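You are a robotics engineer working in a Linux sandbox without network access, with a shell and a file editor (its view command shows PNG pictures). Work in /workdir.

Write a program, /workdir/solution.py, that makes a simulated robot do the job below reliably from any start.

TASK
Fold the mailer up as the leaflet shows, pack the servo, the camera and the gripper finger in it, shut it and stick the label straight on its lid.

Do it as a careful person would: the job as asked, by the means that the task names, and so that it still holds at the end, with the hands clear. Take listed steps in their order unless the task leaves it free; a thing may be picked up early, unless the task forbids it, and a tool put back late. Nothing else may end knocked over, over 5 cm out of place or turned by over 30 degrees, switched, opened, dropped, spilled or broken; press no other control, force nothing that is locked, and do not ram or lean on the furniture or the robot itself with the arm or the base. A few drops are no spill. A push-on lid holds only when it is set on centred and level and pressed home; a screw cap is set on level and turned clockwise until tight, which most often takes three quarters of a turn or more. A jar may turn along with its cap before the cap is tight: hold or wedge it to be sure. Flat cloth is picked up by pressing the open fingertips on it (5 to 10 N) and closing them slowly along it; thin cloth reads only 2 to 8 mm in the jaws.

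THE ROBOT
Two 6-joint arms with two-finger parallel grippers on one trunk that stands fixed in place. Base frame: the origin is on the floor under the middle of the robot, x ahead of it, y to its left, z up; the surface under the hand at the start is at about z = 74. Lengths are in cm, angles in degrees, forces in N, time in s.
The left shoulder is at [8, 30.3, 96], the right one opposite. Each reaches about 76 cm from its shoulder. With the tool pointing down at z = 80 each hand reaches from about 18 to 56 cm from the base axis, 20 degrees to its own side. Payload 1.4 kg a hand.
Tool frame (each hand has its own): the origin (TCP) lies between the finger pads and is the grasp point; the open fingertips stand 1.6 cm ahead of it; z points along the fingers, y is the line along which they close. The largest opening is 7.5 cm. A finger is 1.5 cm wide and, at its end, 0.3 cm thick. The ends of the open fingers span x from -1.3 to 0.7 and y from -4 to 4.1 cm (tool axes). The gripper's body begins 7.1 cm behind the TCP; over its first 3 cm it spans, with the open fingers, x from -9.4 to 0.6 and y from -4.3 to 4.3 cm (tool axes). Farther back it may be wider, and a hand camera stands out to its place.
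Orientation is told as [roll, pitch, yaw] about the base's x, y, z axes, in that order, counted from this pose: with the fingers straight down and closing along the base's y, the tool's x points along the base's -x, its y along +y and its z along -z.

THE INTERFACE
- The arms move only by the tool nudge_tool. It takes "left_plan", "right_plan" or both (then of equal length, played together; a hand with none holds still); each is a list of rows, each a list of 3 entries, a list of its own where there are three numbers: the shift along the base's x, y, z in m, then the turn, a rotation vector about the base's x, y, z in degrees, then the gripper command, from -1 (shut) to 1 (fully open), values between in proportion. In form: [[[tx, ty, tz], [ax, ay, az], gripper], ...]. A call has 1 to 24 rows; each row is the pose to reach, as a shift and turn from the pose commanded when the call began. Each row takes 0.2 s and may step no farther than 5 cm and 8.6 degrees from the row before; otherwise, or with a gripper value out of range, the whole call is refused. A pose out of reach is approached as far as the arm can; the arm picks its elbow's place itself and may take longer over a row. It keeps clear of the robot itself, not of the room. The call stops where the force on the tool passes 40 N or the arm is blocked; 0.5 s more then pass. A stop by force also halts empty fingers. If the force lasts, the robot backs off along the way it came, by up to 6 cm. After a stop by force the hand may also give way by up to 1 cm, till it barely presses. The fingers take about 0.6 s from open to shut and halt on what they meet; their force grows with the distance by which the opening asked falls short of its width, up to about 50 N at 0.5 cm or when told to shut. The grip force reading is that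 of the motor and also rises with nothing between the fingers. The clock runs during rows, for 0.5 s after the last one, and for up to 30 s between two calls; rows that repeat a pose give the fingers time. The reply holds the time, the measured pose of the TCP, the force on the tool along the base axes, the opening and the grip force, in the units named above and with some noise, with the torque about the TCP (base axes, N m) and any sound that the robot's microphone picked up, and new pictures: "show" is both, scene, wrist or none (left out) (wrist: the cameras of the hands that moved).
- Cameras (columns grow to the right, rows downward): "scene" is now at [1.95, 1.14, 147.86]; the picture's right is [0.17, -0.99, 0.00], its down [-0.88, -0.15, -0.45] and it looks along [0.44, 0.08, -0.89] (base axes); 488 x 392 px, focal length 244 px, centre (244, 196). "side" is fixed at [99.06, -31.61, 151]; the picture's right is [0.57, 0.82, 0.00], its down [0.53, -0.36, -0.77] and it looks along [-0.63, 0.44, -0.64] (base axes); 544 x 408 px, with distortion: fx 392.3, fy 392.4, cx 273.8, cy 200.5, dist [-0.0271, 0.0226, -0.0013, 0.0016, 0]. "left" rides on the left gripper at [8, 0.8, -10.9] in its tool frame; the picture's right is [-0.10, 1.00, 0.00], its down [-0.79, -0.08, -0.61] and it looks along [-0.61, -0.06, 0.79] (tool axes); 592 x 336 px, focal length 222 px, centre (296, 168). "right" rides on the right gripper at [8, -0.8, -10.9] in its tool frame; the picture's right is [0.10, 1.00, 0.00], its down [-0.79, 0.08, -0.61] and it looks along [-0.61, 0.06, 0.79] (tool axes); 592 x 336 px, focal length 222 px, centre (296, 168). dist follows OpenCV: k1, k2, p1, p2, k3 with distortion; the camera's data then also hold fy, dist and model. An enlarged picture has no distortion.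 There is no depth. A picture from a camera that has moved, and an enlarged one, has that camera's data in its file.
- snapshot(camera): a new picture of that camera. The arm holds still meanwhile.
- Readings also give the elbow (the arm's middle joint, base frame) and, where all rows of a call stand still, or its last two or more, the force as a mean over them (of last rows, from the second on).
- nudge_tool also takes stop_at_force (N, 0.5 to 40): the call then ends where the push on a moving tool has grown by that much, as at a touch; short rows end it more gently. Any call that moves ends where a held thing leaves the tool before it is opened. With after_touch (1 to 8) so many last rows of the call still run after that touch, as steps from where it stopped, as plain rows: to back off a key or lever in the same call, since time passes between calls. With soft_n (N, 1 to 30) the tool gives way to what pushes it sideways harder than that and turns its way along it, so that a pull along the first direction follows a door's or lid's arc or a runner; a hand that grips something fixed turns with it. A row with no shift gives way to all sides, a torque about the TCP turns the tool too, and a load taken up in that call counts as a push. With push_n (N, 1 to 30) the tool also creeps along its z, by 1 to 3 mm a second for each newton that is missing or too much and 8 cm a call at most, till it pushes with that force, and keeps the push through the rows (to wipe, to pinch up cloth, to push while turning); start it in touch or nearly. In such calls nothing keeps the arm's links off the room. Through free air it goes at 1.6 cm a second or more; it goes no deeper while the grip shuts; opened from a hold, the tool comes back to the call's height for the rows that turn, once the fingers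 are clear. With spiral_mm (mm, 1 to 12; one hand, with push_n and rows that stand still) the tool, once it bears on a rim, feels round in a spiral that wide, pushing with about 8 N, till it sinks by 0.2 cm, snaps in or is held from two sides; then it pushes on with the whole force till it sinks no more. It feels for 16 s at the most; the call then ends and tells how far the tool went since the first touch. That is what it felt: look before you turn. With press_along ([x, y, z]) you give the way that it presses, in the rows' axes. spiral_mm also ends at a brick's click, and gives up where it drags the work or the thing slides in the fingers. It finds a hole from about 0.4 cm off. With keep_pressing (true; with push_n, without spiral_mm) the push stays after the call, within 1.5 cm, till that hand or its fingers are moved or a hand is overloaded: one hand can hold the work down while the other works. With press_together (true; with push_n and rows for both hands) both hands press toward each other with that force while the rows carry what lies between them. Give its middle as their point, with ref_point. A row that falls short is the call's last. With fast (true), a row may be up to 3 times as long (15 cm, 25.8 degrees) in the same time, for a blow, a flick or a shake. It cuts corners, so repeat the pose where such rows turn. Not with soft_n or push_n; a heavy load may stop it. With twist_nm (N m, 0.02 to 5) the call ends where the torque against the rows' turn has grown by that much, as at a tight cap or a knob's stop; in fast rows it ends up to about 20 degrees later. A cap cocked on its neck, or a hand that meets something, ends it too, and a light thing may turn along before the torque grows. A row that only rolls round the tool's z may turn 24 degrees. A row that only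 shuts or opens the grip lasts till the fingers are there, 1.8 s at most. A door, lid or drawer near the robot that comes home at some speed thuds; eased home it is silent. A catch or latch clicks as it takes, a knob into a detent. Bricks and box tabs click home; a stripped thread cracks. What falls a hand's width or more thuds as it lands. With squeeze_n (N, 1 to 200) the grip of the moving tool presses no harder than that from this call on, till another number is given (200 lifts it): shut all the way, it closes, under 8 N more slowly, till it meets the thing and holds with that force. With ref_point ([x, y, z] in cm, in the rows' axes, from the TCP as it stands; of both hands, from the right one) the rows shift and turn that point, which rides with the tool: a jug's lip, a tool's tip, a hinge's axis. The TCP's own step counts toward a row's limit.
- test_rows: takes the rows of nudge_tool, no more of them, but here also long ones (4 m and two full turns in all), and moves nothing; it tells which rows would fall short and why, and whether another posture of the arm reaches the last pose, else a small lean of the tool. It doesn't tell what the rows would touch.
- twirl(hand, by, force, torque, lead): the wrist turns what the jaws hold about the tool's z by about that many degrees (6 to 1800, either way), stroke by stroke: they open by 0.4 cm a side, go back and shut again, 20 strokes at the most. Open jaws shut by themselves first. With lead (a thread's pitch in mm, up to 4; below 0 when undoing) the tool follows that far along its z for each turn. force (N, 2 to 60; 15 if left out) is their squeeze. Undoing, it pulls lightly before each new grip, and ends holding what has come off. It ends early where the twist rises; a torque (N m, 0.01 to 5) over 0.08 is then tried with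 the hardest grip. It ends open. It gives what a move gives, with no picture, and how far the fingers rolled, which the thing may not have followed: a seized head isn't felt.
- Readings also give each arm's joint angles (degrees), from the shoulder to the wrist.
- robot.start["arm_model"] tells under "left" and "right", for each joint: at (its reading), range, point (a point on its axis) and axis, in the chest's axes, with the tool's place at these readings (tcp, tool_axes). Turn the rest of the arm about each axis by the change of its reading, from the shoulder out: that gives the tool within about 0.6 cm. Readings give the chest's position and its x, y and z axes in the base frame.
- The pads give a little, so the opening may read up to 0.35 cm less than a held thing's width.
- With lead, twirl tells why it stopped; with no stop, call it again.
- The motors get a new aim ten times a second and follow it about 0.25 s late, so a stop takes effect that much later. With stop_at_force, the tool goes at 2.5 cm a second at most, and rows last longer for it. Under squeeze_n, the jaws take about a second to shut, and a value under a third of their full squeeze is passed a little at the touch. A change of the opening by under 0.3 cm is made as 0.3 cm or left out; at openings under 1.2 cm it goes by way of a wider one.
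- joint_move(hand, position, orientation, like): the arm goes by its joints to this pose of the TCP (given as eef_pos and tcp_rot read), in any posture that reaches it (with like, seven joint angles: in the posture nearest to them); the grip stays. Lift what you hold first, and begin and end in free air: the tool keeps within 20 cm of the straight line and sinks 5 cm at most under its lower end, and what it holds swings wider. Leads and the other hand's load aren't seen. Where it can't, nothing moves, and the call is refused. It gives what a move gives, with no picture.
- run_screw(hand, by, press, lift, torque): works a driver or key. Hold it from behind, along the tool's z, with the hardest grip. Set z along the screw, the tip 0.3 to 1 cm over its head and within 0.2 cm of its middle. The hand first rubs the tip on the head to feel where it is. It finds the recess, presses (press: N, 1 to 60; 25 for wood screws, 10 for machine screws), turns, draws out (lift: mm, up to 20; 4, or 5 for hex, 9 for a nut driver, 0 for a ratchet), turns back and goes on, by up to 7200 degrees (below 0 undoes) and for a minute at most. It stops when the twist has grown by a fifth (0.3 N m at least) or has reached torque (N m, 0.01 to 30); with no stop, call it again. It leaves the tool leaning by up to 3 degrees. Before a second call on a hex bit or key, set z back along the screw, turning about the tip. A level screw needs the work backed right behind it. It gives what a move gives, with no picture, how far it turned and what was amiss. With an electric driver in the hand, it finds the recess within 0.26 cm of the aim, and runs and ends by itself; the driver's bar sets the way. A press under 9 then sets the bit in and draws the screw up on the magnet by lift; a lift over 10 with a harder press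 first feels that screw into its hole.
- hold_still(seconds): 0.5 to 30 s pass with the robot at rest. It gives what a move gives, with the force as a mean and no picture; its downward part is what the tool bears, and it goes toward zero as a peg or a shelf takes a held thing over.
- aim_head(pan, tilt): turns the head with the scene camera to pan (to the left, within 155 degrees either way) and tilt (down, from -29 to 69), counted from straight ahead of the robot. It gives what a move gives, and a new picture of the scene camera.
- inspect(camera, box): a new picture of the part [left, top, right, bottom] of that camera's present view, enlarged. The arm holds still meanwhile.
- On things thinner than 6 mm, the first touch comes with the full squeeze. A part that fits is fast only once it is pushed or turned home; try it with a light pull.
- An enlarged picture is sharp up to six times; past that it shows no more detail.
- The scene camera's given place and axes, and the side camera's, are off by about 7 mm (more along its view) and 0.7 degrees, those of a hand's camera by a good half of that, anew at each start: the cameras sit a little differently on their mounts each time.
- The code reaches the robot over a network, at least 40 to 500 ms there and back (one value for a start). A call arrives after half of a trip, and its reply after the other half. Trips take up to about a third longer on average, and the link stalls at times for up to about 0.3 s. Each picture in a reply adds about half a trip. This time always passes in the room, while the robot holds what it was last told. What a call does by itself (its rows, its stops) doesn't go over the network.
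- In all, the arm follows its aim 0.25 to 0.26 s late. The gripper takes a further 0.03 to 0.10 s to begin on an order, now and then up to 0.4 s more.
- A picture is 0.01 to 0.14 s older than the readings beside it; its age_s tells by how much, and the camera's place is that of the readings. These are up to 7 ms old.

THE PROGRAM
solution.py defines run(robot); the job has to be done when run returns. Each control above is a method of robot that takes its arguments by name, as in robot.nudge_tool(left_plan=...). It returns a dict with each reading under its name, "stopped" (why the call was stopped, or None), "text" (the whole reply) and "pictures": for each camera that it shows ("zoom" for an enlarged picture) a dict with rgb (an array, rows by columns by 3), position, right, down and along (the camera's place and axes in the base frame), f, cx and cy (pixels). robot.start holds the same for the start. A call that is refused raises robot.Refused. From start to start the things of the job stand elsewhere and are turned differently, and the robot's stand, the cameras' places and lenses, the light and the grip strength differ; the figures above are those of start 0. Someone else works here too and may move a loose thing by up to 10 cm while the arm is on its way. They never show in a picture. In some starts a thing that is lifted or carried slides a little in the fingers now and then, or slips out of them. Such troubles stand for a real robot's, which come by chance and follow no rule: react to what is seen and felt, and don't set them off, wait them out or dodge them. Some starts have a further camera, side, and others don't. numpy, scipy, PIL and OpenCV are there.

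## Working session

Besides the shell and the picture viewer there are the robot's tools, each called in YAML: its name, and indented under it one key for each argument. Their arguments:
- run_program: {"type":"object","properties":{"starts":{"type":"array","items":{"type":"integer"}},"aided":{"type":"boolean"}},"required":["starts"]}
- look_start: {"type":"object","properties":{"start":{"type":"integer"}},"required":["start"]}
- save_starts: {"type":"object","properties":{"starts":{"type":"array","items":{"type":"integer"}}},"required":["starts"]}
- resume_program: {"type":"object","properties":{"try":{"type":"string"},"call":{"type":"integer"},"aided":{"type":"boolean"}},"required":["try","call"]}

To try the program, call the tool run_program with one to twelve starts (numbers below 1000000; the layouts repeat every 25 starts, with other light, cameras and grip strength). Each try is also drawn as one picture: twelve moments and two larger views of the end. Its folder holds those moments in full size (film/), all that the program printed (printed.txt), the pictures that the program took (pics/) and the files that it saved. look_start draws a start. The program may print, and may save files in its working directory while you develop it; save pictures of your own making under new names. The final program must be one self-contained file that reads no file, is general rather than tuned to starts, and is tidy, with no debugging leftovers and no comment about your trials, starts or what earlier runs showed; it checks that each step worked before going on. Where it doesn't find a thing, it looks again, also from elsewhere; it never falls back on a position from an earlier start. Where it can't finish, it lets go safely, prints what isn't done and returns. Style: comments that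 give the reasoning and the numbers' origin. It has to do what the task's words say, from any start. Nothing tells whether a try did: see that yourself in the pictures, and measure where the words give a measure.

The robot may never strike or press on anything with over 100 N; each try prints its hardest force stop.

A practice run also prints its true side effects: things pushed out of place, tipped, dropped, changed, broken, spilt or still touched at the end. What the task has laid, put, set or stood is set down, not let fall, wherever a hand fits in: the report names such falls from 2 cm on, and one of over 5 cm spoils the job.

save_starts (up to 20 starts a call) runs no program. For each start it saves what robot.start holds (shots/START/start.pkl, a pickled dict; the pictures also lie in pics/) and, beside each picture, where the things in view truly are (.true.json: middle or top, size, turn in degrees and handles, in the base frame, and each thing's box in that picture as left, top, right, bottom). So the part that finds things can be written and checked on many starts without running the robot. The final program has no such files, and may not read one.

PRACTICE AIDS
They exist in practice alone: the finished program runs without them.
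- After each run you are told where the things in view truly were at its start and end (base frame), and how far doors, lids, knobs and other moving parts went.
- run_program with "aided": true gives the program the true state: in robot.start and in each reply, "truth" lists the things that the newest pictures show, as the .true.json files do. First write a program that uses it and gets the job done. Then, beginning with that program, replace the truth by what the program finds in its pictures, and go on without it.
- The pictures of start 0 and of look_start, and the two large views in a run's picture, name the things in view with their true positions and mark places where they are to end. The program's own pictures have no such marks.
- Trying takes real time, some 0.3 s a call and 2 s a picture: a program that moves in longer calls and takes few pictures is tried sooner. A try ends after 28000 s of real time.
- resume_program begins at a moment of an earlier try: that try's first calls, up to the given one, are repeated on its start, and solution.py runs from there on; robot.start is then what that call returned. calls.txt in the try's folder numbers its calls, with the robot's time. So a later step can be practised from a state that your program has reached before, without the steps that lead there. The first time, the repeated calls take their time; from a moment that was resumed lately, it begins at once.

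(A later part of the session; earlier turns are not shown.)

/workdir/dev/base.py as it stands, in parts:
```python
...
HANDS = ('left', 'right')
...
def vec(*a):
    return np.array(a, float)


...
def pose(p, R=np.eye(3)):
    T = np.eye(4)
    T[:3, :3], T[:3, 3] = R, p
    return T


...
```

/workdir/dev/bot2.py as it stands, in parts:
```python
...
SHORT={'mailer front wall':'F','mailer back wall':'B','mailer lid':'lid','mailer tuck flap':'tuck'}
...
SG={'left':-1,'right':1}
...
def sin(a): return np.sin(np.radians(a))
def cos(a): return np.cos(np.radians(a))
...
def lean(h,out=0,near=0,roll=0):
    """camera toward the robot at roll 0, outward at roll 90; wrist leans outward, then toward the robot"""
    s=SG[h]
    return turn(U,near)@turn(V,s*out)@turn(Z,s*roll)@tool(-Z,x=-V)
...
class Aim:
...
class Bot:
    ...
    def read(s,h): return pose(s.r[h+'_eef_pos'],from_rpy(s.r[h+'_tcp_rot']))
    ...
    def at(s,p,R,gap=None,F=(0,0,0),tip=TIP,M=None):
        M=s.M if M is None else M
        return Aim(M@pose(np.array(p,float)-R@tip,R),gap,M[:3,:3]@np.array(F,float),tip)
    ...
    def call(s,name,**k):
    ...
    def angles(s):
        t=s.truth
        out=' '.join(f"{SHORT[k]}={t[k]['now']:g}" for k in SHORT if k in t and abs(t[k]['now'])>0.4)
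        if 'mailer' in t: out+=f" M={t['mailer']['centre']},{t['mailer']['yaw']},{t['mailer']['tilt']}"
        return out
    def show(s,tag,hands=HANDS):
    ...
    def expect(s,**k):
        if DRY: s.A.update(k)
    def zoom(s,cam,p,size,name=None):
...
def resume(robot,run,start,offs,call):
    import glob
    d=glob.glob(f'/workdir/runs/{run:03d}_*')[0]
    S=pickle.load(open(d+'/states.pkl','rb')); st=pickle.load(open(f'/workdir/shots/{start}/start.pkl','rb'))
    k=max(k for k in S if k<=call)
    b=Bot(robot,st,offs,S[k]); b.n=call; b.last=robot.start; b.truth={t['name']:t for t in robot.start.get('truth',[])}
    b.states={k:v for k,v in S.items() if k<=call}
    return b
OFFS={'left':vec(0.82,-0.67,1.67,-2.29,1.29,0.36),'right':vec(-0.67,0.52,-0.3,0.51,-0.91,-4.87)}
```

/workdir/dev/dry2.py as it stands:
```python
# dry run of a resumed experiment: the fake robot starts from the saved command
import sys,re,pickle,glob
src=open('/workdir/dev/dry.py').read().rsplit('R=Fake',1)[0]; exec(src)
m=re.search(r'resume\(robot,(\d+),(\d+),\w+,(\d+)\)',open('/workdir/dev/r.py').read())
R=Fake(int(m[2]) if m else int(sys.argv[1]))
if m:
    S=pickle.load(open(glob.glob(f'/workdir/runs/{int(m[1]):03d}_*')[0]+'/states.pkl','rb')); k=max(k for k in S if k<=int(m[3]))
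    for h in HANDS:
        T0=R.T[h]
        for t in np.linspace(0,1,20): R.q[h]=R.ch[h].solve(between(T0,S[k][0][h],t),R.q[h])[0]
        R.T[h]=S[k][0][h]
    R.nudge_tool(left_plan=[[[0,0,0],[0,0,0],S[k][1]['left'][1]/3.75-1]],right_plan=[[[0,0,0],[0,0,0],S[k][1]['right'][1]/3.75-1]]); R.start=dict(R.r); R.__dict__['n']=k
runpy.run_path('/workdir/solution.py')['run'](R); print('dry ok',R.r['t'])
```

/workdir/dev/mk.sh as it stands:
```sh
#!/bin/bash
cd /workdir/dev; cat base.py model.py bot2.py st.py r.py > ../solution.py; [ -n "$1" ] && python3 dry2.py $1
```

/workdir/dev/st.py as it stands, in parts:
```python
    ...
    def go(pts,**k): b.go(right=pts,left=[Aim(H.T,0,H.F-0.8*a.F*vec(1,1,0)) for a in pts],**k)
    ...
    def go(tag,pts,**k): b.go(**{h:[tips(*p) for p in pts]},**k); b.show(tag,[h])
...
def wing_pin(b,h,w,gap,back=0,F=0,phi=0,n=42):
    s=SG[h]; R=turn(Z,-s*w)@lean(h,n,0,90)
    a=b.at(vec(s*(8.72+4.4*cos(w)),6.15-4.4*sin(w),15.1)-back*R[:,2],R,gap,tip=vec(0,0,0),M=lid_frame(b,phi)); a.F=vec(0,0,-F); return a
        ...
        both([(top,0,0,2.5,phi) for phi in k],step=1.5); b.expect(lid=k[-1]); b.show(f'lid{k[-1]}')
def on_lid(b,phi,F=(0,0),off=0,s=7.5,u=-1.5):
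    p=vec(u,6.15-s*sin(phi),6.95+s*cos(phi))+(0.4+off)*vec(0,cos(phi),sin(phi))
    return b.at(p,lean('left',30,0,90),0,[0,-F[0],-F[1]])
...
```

View /workdir/dev/t.png

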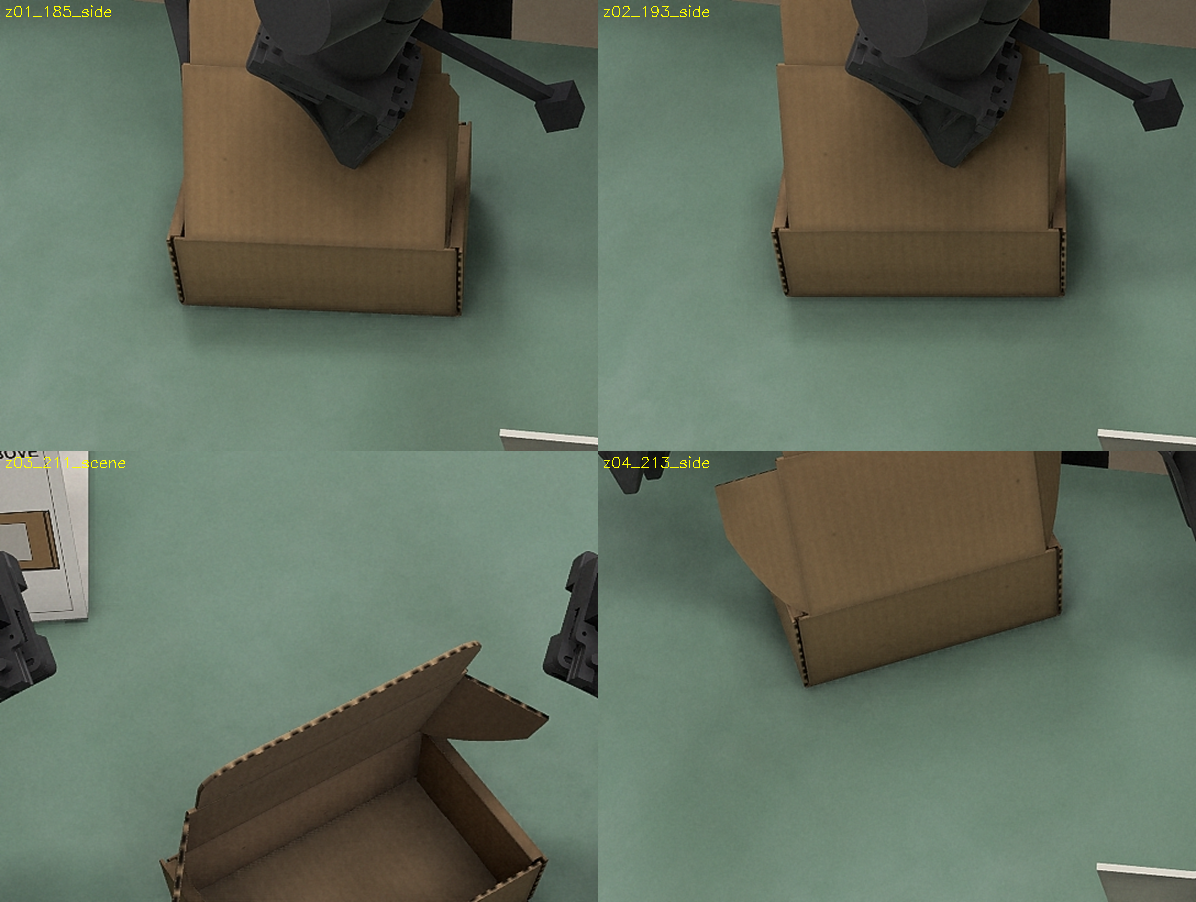

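```bash
cd /workdir/dev && python3 - <<'E'
s=open('st.py').read()
s=s[:s.index("def on_lid(b,phi")]+'''def crease(phi): return vec(0,6.15-11.94*sin(phi),6.95+11.94*cos(phi))
def flap_pin(b,phi,t,gap,back=0,F=0,u=2):
    R=lean('right',25,t,90)
    return b.at(crease(phi)+vec(u,-4.3*sin(t),4.3*cos(t))-back*R[:,2],R,gap,[0,F/4,-F],vec(0,0,0))
def backstop(b,F=0,off=0,z=5,u=0):
    return b.at([u,6.65+off,z],lean('left',35,-10,90),0,[0,-F,0])
def flap(b,phi=38,top=80,low=54):
    h='right'
    b.go(right=wing_pin(b,h,91,0,0,0,phi),left=wing_pin(b,'left',93,0,0,5,phi))
    b.go(right=wing_pin(b,h,90,1.5,0,0,phi),hold=1)
    b.go(right=wing_pin(b,h,90,1.5,3.3,0,phi,34)); b.show('free')
    b.go(right=[b.at([14,-8,14],lean(h,25,50,20),4),b.at([15,-10,22],lean(h,25,phi,80),4),flap_pin(b,phi,phi,4,5.5,u=5),flap_pin(b,phi,phi,4,u=5)]); b.show('astride')
    b.go(right=flap_pin(b,phi,phi,0,u=5),hold=2); b.show('pinch')
    b.go(right=flap_pin(b,phi,phi,0,0,3,u=5),left=wing_pin(b,'left',91,0,0,0,phi))
    b.go(left=wing_pin(b,'left',90,1.5,0,0,phi),hold=1)
    b.go(left=wing_pin(b,'left',90,1.5,3.3,0,phi,34)); b.show('free')
    b.go(left=[b.at([-16,-7,14],lean('left',25,45,25),0),b.at([-15,7,12],lean('left',35,0,80),0),backstop(b,0,2,9),backstop(b,0,0.3)]); b.show('behind')
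    for t in (52,66,top):
        b.go(right=[flap_pin(b,phi-2,x,0,0,2,u=5) for x in np.linspace(t-9,t,3)],step=1.5); b.expect(tuck=t-phi); b.show(f'flap{t}')
    for p in (46,low):
        b.go(right=flap_pin(b,p,top-3,0,0,2.5,u=5),step=1); b.expect(lid=p,tuck=top-3-p); b.show(f'lid{p}')
    b.go(right=flap_pin(b,low,top-4,2.5,u=5),hold=1); b.show('open'); b.go(right=flap_pin(b,low,top-10,2.5,4.5,u=5)); b.show('free')
def astride(b,phi,t,a=3.2,r=4.2,F=(0,0),near=None,u=1):
    th=phi+t; C=crease(phi)
    A=C+r*vec(0,-sin(th),cos(th))+0.2*vec(0,cos(th),sin(th)); B=C+a*vec(0,sin(phi),-cos(phi))+0.2*vec(0,cos(phi),sin(phi))
    d=B-A; gap=np.linalg.norm(d); n=max(8,np.degrees(np.arctan2(d[2],d[1])))
    return b.at(A+vec(u,gap/2*cos(n),gap/2*sin(n)),lean('right',20,n,90),min(gap,7.5),[0,F[0],-F[1]])
def shut(b,phi=52):
    a=astride(b,phi,20)
    b.go(right=[b.at([4,-11,21],lean('right',22,45,90),6),Aim(pose([0,0,4])@a.T,a.gap)]); b.show('over')
    for t,F in ((35,(0,2)),(55,(1.5,5)),(75,(3.5,5)),(95,(4,4)),(110,(4,3)),(122,(4,3))):
        b.go(right=[astride(b,phi,x,F=F) for x in (t-8,t)],left=backstop(b,max(0,F[0]-1.5)),step=1); b.expect(tuck=t); b.show(f'tuck{t}')
    for ph,t,r in ((58,122,4),(64,120,3.7),(70,114,3)):
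        b.go(right=astride(b,ph,t,r=r,F=(3,5)),step=0.7); b.expect(lid=ph,tuck=t); b.show(f'lid{ph}')
    def top(ph,F,off=0,gap=5,n=30):
        R=lean('right',20,n,90)
        return b.at(crease(ph)+2.5*vec(0,sin(ph),-cos(ph))+vec(1,0,0.3+off),R,gap,[0,0,-F],vec(0,np.sign(R[1,1])*gap/2,1.6))
    b.go(right=top(71,4,n=20),left=backstop(b,0,1),step=1); b.show('let')
    for ph,F in ((80,6),(88,8),(90,14),(90,20)):
        b.go(right=top(ph,F,n=10),step=0.7,hold=1); b.expect(lid=ph,tuck=180-ph); b.show(f'shut{ph}')
    b.go(right=[top(90,0,n=10),top(90,0,5,n=10)],left=backstop(b,0,3,10),dF=5); b.show('up')
'''
open('st.py','w').write(s)
s=open('bot2.py').read()
s=s.replace("for k in SHORT if k in t and abs(t[k]['now'])>0.4)","for k in SHORT if k in t and abs(t[k]['now'])>0.4 and SHORT[k] not in getattr(s,'mute',()))")
open('bot2.py','w').write(s)
E
cat > r.py <<'E'
def run(robot):
    b=resume(robot,52,9,OFFS,176); b.mute='F B Lo Ro Lt Rt Li Ri Lfe Rfe Lbe Rbe'.split()
    b.expect(F=90,B=90,Lo=90,Ro=90,Lt=90,Rt=90,Li=90,Ri=90,lid=38)
    flap(b)
    b.zoom('side',[0,3,8],40)
    shut(b)
    b.go(**{h:b.at([SG[h]*19,-4,15],lean(h,20,20,70),2) for h in HANDS}); b.show('aside')
    b.zoom('scene',[0,3,6],40); b.call('hold_still',seconds=10); b.show('wait'); b.zoom('side',[0,3,6],40)
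E
./mk.sh; CLEAR=1 python3 dry2.py 9 2>&1 | grep -v " \[\] " | tail -72
```

```text
free l ['fa-Lw 0.1', 'fb-tuck 0.6', 'fb-Lw 0.1'] [ 48.  33. 147. -74. 139.  13.]
NEAR 180 (2.3, 'w5', 'fa')
astride l ['fa-Lw 0.1', 'fb-tuck 0.6', 'fb-Lw 0.1'] [ 48.  33. 147. -74. 139.  13.]
NEAR 181 (2.7, 'w5', 'body')
pinch l ['fa-Lw 0.1', 'fb-tuck 0.6', 'fb-Lw 0.1'] [ 48.  33. 147. -74. 139.  13.]
pinch r ['fa-tuck 0.0', 'fb-tuck 0.0'] [ 43.   4. 123.   9.  94. -58.]
free r ['fa-tuck 0.0', 'fb-tuck 0.0'] [ 43.   4. 123.   9.  94. -58.]
Traceback (most recent call last):
  File "/workdir/dev/dry2.py", line 13, in <module>
    runpy.run_path('/workdir/solution.py')['run'](R); print('dry ok',R.r['t'])
    ~~~~~~~~~~~~~~~~~~~~~~~~~~~~~~~~~~~~~~~~~~~~~^^^
  File "/workdir/solution.py", line 474, in run
    flap(b)
    ~~~~^^^
  File "/workdir/solution.py", line 446, in flap
    b.go(left=[b.at([-16,-7,14],lean('left',25,45,25),0),b.at([-15,7,12],lean('left',35,0,80),0),backstop(b,0,2,9),backstop(b,0,0.3)]); b.show('behind')
    ~~~~^^^^^^^^^^^^^^^^^^^^^^^^^^^^^^^^^^^^^^^^^^^^^^^^^^^^^^^^^^^^^^^^^^^^^^^^^^^^^^^^^^^^^^^^^^^^^^^^^^^^^^^^^^^^^^^^^^^^^^^^^^^^^^
  File "/workdir/solution.py", line 192, in go
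    C,q[h],play[h]=s.command(h,mid.T,mid.F,mid.tip,q[h],play[h])
                   ~~~~~~~~~^^^^^^^^^^^^^^^^^^^^^^^^^^^^^^^^^^^^
  File "/workdir/solution.py", line 172, in command
    if e>0.1: raise RuntimeError(f'unreachable {h} {apply(inv(s.M)@T,TIP)} {q} {e:.2f}')
              ^^^^^^^^^^^^^^^^^^^^^^^^^^^^^^^^^^^^^^^^^^^^^^^^^^^^^^^^^^^^^^^^^^^^^^^^^^
RuntimeError: unreachable left [0.   8.65 9.  ] [ 24.99  68.73  31.38  70.16  54.6  -58.5 ] 1.22
```

```bash
cd /workdir/dev && cat bot2.py && cat r.py && cat mk.sh && cat dry2.py && cat last.sh
```

```text
import json,pickle,sys,os
DRY=bool(os.environ.get('CLEAR'))
np.set_printoptions(suppress=True,linewidth=220,precision=2)
LOGF=open('log.txt','w',buffering=1)
def log(*a): print(*a,file=LOGF)
def sv(name,p): cv2.imwrite(name+'.png',p['rgb'][:,:,::-1])
SHORT={'mailer front wall':'F','mailer back wall':'B','mailer lid':'lid','mailer tuck flap':'tuck'}
for sd in ('left','right'):
    for a,b_ in (('front ear','fe'),('back ear','be'),('outer wall','o'),('wall top','t'),('inner wall','i'),('lid wing','w')): SHORT[f'mailer {sd} {a}']=sd[0].upper()+b_
SG={'left':-1,'right':1}
OTHER={'left':'right','right':'left'}
U,V,Z=np.eye(3)
def sin(a): return np.sin(np.radians(a))
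def cos(a): return np.cos(np.radians(a))
def tool(z,x=None,y=None):
    z=unit(z)
    if x is None: x=np.cross(y,z)
    x=unit(np.array(x)-z*(np.array(x)@z)); return np.c_[x,np.cross(z,x),z]
def lean(h,out=0,near=0,roll=0):
    """camera toward the robot at roll 0, outward at roll 90; wrist leans outward, then toward the robot"""
    s=SG[h]
    return turn(U,near)@turn(V,s*out)@turn(Z,s*roll)@tool(-Z,x=-V)
TIP=vec(0,0,1.6)
KP=vec(80,80,80,10,10,10)
PLAY=vec(0.21,0.65,0.42,0.3,0.38,0.36)
class Aim:
    def __init__(s,T,gap=None,F=(0,0,0),tip=TIP): s.T,s.gap,s.F,s.tip=T,gap,np.array(F,float),tip
class Bot:
    def __init__(s,robot,st,offs,state=None):
        s.robot=robot; s.r=robot.start
        s.ch={h:Chain(st['arm_model'][h],np.array(st['chest position'])) for h in HANDS}
        s.cams=dict(st["pictures"]); s.offs=offs; s.st=st
        s.cmd={h:s.read(h) for h in HANDS}
        s.aim={h:Aim(s.true(h),s.r[h+'_finger_gap']) for h in HANDS}
        s.play={h:np.zeros(6) for h in HANDS}
        s.n=0; s.k=0; s.states={}; s.truth={}; s.A={}
        if state:
            s.cmd,aim,s.play,s.n,s.M,s.A=state; s.aim={h:Aim(*aim[h]) for h in HANDS}
    def read(s,h): return pose(s.r[h+'_eef_pos'],from_rpy(s.r[h+'_tcp_rot']))
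    def q(s,h): return np.array(s.r[h+'_joint angles'])[[0,1,3,4,5,6]]
    def true(s,h):
        T=s.read(h); q,e=s.ch[h].solve(T,s.q(h)); return s.ch[h].forward(q+s.offs[h])[0]@inv(s.ch[h].forward(q)[0])@T
    def at(s,p,R,gap=None,F=(0,0,0),tip=TIP,M=None):
        M=s.M if M is None else M
        return Aim(M@pose(np.array(p,float)-R@tip,R),gap,M[:3,:3]@np.array(F,float),tip)
    def tip(s,h): return apply(inv(s.M)@s.true(h),s.aim[h].tip)
    def call(s,name,**k):
        r=getattr(s.robot,name)(**k); s.n+=1
        if 'left_eef_pos' in r: s.r=r
        s.truth={t['name']:t for t in r.get('truth',[])}
        for n,t in s.truth.items():
            if n in SHORT: s.A[SHORT[n]]=t['now']
        s.last=r; s.heard=getattr(s,'heard','')+''.join(l for l in r['text'].split('\n') if l.startswith('heard'))
        extra=[l for l in r['text'].split('\n') if l and not l.startswith(('t:','left_','right_','chest','head','left joints allow','right joints allow','truth','taken','stops so')) and 'times; it has' not in l and 'Enlarged' not in l]
        if extra: log('   #',s.n,extra)
        return r
    def save(s):
        s.states[s.n]=(dict(s.cmd),{h:(a.T,a.gap,a.F,a.tip) for h,a in s.aim.items()},dict(s.play),s.n,s.M,dict(s.A)); pickle.dump(s.states,open('states.pkl','wb'))
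    def command(s,h,T,F,tip,q0,play):
        q,e=s.ch[h].solve(T,q0)
        if e>0.1: raise RuntimeError(f'unreachable {h} {apply(inv(s.M)@T,TIP)} {q} {e:.2f}')
        now,pts,ax=s.ch[h].forward(q)
        dq=np.degrees(np.cross(ax,apply(T,tip)-pts)/100@F/KP)
        play=np.clip(play+(q-q0)/0.25,-1,1)
        return s.ch[h].forward(q-s.offs[h]+dq+PLAY*play)[0]@inv(now)@T,q,play
    def go(s,left=None,right=None,step=3.,ang=7.,hold=0,dF=2.,**k):
        paths={h:p if isinstance(p,list) else [p] for h,p in (('left',left),('right',right)) if p is not None}
        last={h:s.aim[h] for h in paths}; q={h:s.ch[h].solve(last[h].T,s.q(h))[0] for h in paths}; play=dict(s.play)
        rows={h:[] for h in paths}
        for i in range(max(map(len,paths.values()))):
            to={h:p[min(i,len(p)-1)] for h,p in paths.items()}
            m=1
            for h,a in to.items():
                if a.gap is None: a.gap=last[h].gap
                if a.T is None: a.T=last[h].T
                d=max(np.linalg.norm(a.T[:3,3]-last[h].T[:3,3])/step,np.linalg.norm(rotvec(a.T[:3,:3]@last[h].T[:3,:3].T))/ang)
                m=max(m,int(np.ceil(d+np.linalg.norm(a.F-last[h].F)/dF*(0.3 if d>1 else 1)-1e-6)),int(np.ceil(np.linalg.norm(a.F-last[h].F)/dF)))
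            for h,a in to.items():
                for j in range(1,m+1):
                    mid=Aim(between(last[h].T,a.T,j/m),a.gap,last[h].F+(a.F-last[h].F)*j/m,a.tip)
                    C,q[h],play[h]=s.command(h,mid.T,mid.F,mid.tip,q[h],play[h])
                    rows[h].append((C,mid,play[h]))
                last[h]=a
        for h in rows: rows[h]+=[rows[h][-1]]*hold
        slips=0
        while rows[next(iter(rows))]:
            i=0
            while i<len(rows[next(iter(rows))]):
                was={h:r[i-1][0] if i else s.cmd[h] for h,r in rows.items()}
                if any(np.linalg.norm(r[i][0][:3,3]-was[h][:3,3])>4.8 or np.linalg.norm(rotvec(r[i][0][:3,:3]@was[h][:3,:3].T))>8.4 for h,r in rows.items()):
                    for h,r in rows.items(): r.insert(i,(between(was[h],r[i][0],0.5),)+r[i][1:])
                else: i+=1
            plans={h+'_plan':[[((T[:3,3]-s.cmd[h][:3,3])/100).tolist(),rotvec(T[:3,:3]@s.cmd[h][:3,:3].T).tolist(),float(np.clip(w.gap/3.75-1,-1,1))] for T,w,_ in rows[h][:24]] for h in rows}
            r=s.call('nudge_tool',**plans,**k)
            if r['stopped'] and 'held thing left' in r['stopped'] and slips<5:
                n=int(r['stopped'].split('row ')[1].split()[0]); slips+=1
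                for h in rows: rows[h]=rows[h][n-1:]
                for h in HANDS:
                    if h not in rows: rows[h]=[(s.cmd[h],s.aim[h],s.play[h])]*len(rows[OTHER[h]])
                    s.cmd[h]=s.read(h)
                continue
            for h in rows: s.cmd[h],s.aim[h],s.play[h]=rows[h][:24][-1]; rows[h]=rows[h][24:]
            if r['stopped'] or 'out of reach' in r['text']:
                log('   stopped',r['stopped'])
                for h in rows: s.cmd[h]=s.read(h); s.aim[h]=Aim(s.true(h),s.aim[h].gap)
                s.save(); raise RuntimeError('stopped')
        s.save()
        return r
    def jaws(s,hold=0,**k):
        g={h:k.pop(h) for h in HANDS if h in k}
        return s.go(**{h:Aim(s.aim[h].T,v,s.aim[h].F,s.aim[h].tip) for h,v in g.items()},hold=hold,**k)
    def angles(s):
        t=s.truth
        out=' '.join(f"{SHORT[k]}={t[k]['now']:g}" for k in SHORT if k in t and abs(t[k]['now'])>0.4 and SHORT[k] not in getattr(s,'mute',()))
        if 'mailer' in t: out+=f" M={t['mailer']['centre']},{t['mailer']['yaw']},{t['mailer']['tilt']}"
        return out
    def show(s,tag,hands=HANDS):
        o=''
        for h in hands:
            p=s.tip(h); e=p-apply(inv(s.M)@s.aim[h].T,s.aim[h].tip)
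            o+=f" {h[0]}{p.round(1)} e{e.round(1)} F{(s.M[:3,:3].T@s.r[h+'_ft_force']).round(0)} g{s.r[h+'_finger_gap']:.2f}"
        log(s.n,tag,o,s.angles())
        if DRY:
            import clear,hand; P={}
            for h in HANDS: q,P[h],o=clear.report(h,s.aim[h].T,s.M,s.A,s.aim[h].gap,s.q(h),lim=0.8); (h in hands) and print(tag,h[0],o,q.round(0))
            d=hand.dist(P['left'],P['right'])
            if d[0]<2: print('   HANDS',d)
    def expect(s,**k):
        if DRY: s.A.update(k)
    def zoom(s,cam,p,size,name=None):
        P=s.cams[cam]
        d=apply(s.M,p)-P['position']; z=d@P['along']
        u=P['cx']+P['f']*(d@P['right'])/z; v=P['cy']+P['f']*(d@P['down'])/z; w=size/2*P['f']/z
        H,W=P['rgb'].shape[:2]; hh=w*H/W
        u=np.clip(u,w,W-w); v=np.clip(v,hh,H-hh)
        r=s.call('inspect',camera=cam,box=[int(u-w),int(v-hh),int(u+w),int(v+hh)])
        s.k+=1; sv(f'z{s.k:02d}_{s.n}_{name or cam}',r['pictures']['zoom']); log(s.n,'pic',s.k,name,s.angles()); s.save()
        return r['pictures']['zoom']
    def snap(s,cam,name=None):
        r=s.call('snapshot',camera=cam); s.k+=1; sv(f'z{s.k:02d}_{s.n}_{name or cam}',r['pictures'][cam]); s.save()
    def sync(s):
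        if 'mailer' in s.truth:
            t=s.truth['mailer']; c=np.array(t['centre']); yaw=t['yaw']; num=den=0
            for k,w in s.truth.items():
                if 'pivot' in w and k.endswith('outer wall'):
                    p=turn([0,0,1],-yaw)@(w['pivot']-c); num+=p[1]*p[0]; den+=p[0]**2
            if den: yaw+=np.clip(np.degrees(num/den),-.5,.5)
            s.M=pose([c[0],c[1],74.],turn([0,0,1],yaw))
def resume(robot,run,start,offs,call):
    import glob
    d=glob.glob(f'/workdir/runs/{run:03d}_*')[0]
    S=pickle.load(open(d+'/states.pkl','rb')); st=pickle.load(open(f'/workdir/shots/{start}/start.pkl','rb'))
    k=max(k for k in S if k<=call)
    b=Bot(robot,st,offs,S[k]); b.n=call; b.last=robot.start; b.truth={t['name']:t for t in robot.start.get('truth',[])}
    b.states={k:v for k,v in S.items() if k<=call}
    return b
OFFS={'left':vec(0.82,-0.67,1.67,-2.29,1.29,0.36),'right':vec(-0.67,0.52,-0.3,0.51,-0.91,-4.87)}
def run(robot):
    b=resume(robot,52,9,OFFS,176); b.mute='F B Lo Ro Lt Rt Li Ri Lfe Rfe Lbe Rbe'.split()
    b.expect(F=90,B=90,Lo=90,Ro=90,Lt=90,Rt=90,Li=90,Ri=90,lid=38)
    flap(b)
    b.zoom('side',[0,3,8],40)
    shut(b)
    b.go(**{h:b.at([SG[h]*19,-4,15],lean(h,20,20,70),2) for h in HANDS}); b.show('aside')
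    b.zoom('scene',[0,3,6],40); b.call('hold_still',seconds=10); b.show('wait'); b.zoom('side',[0,3,6],40)
#!/bin/bash
cd /workdir/dev; cat base.py model.py bot2.py st.py r.py > ../solution.py; [ -n "$1" ] && python3 dry2.py $1
# dry run of a resumed experiment: the fake robot starts from the saved command
import sys,re,pickle,glob
src=open('/workdir/dev/dry.py').read().rsplit('R=Fake',1)[0]; exec(src)
m=re.search(r'resume\(robot,(\d+),(\d+),\w+,(\d+)\)',open('/workdir/dev/r.py').read())
R=Fake(int(m[2]) if m else int(sys.argv[1]))
if m:
    S=pickle.load(open(glob.glob(f'/workdir/runs/{int(m[1]):03d}_*')[0]+'/states.pkl','rb')); k=max(k for k in S if k<=int(m[3]))
    for h in HANDS:
        T0=R.T[h]
        for t in np.linspace(0,1,20): R.q[h]=R.ch[h].solve(between(T0,S[k][0][h],t),R.q[h])[0]
        R.T[h]=S[k][0][h]
    R.nudge_tool(left_plan=[[[0,0,0],[0,0,0],S[k][1]['left'][1]/3.75-1]],right_plan=[[[0,0,0],[0,0,0],S[k][1]['right'][1]/3.75-1]]); R.start=dict(R.r); R.__dict__['n']=k
runpy.run_path('/workdir/solution.py')['run'](R); print('dry ok',R.r['t'])
#!/bin/bash
# usage: last.sh [cols] [scale]
d=$(ls -d /workdir/runs/* | tail -1); echo $d; date; cut -c1-230 $d/log.txt
cd /workdir/dev; python3 -c "
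from vis import *
import glob,os
f=sorted(glob.glob('$d/z*.png'))
if f: sheet(f,${1:-4},'t.png',${2:-0.8},[os.path.basename(x)[:-4] for x in f])"
```

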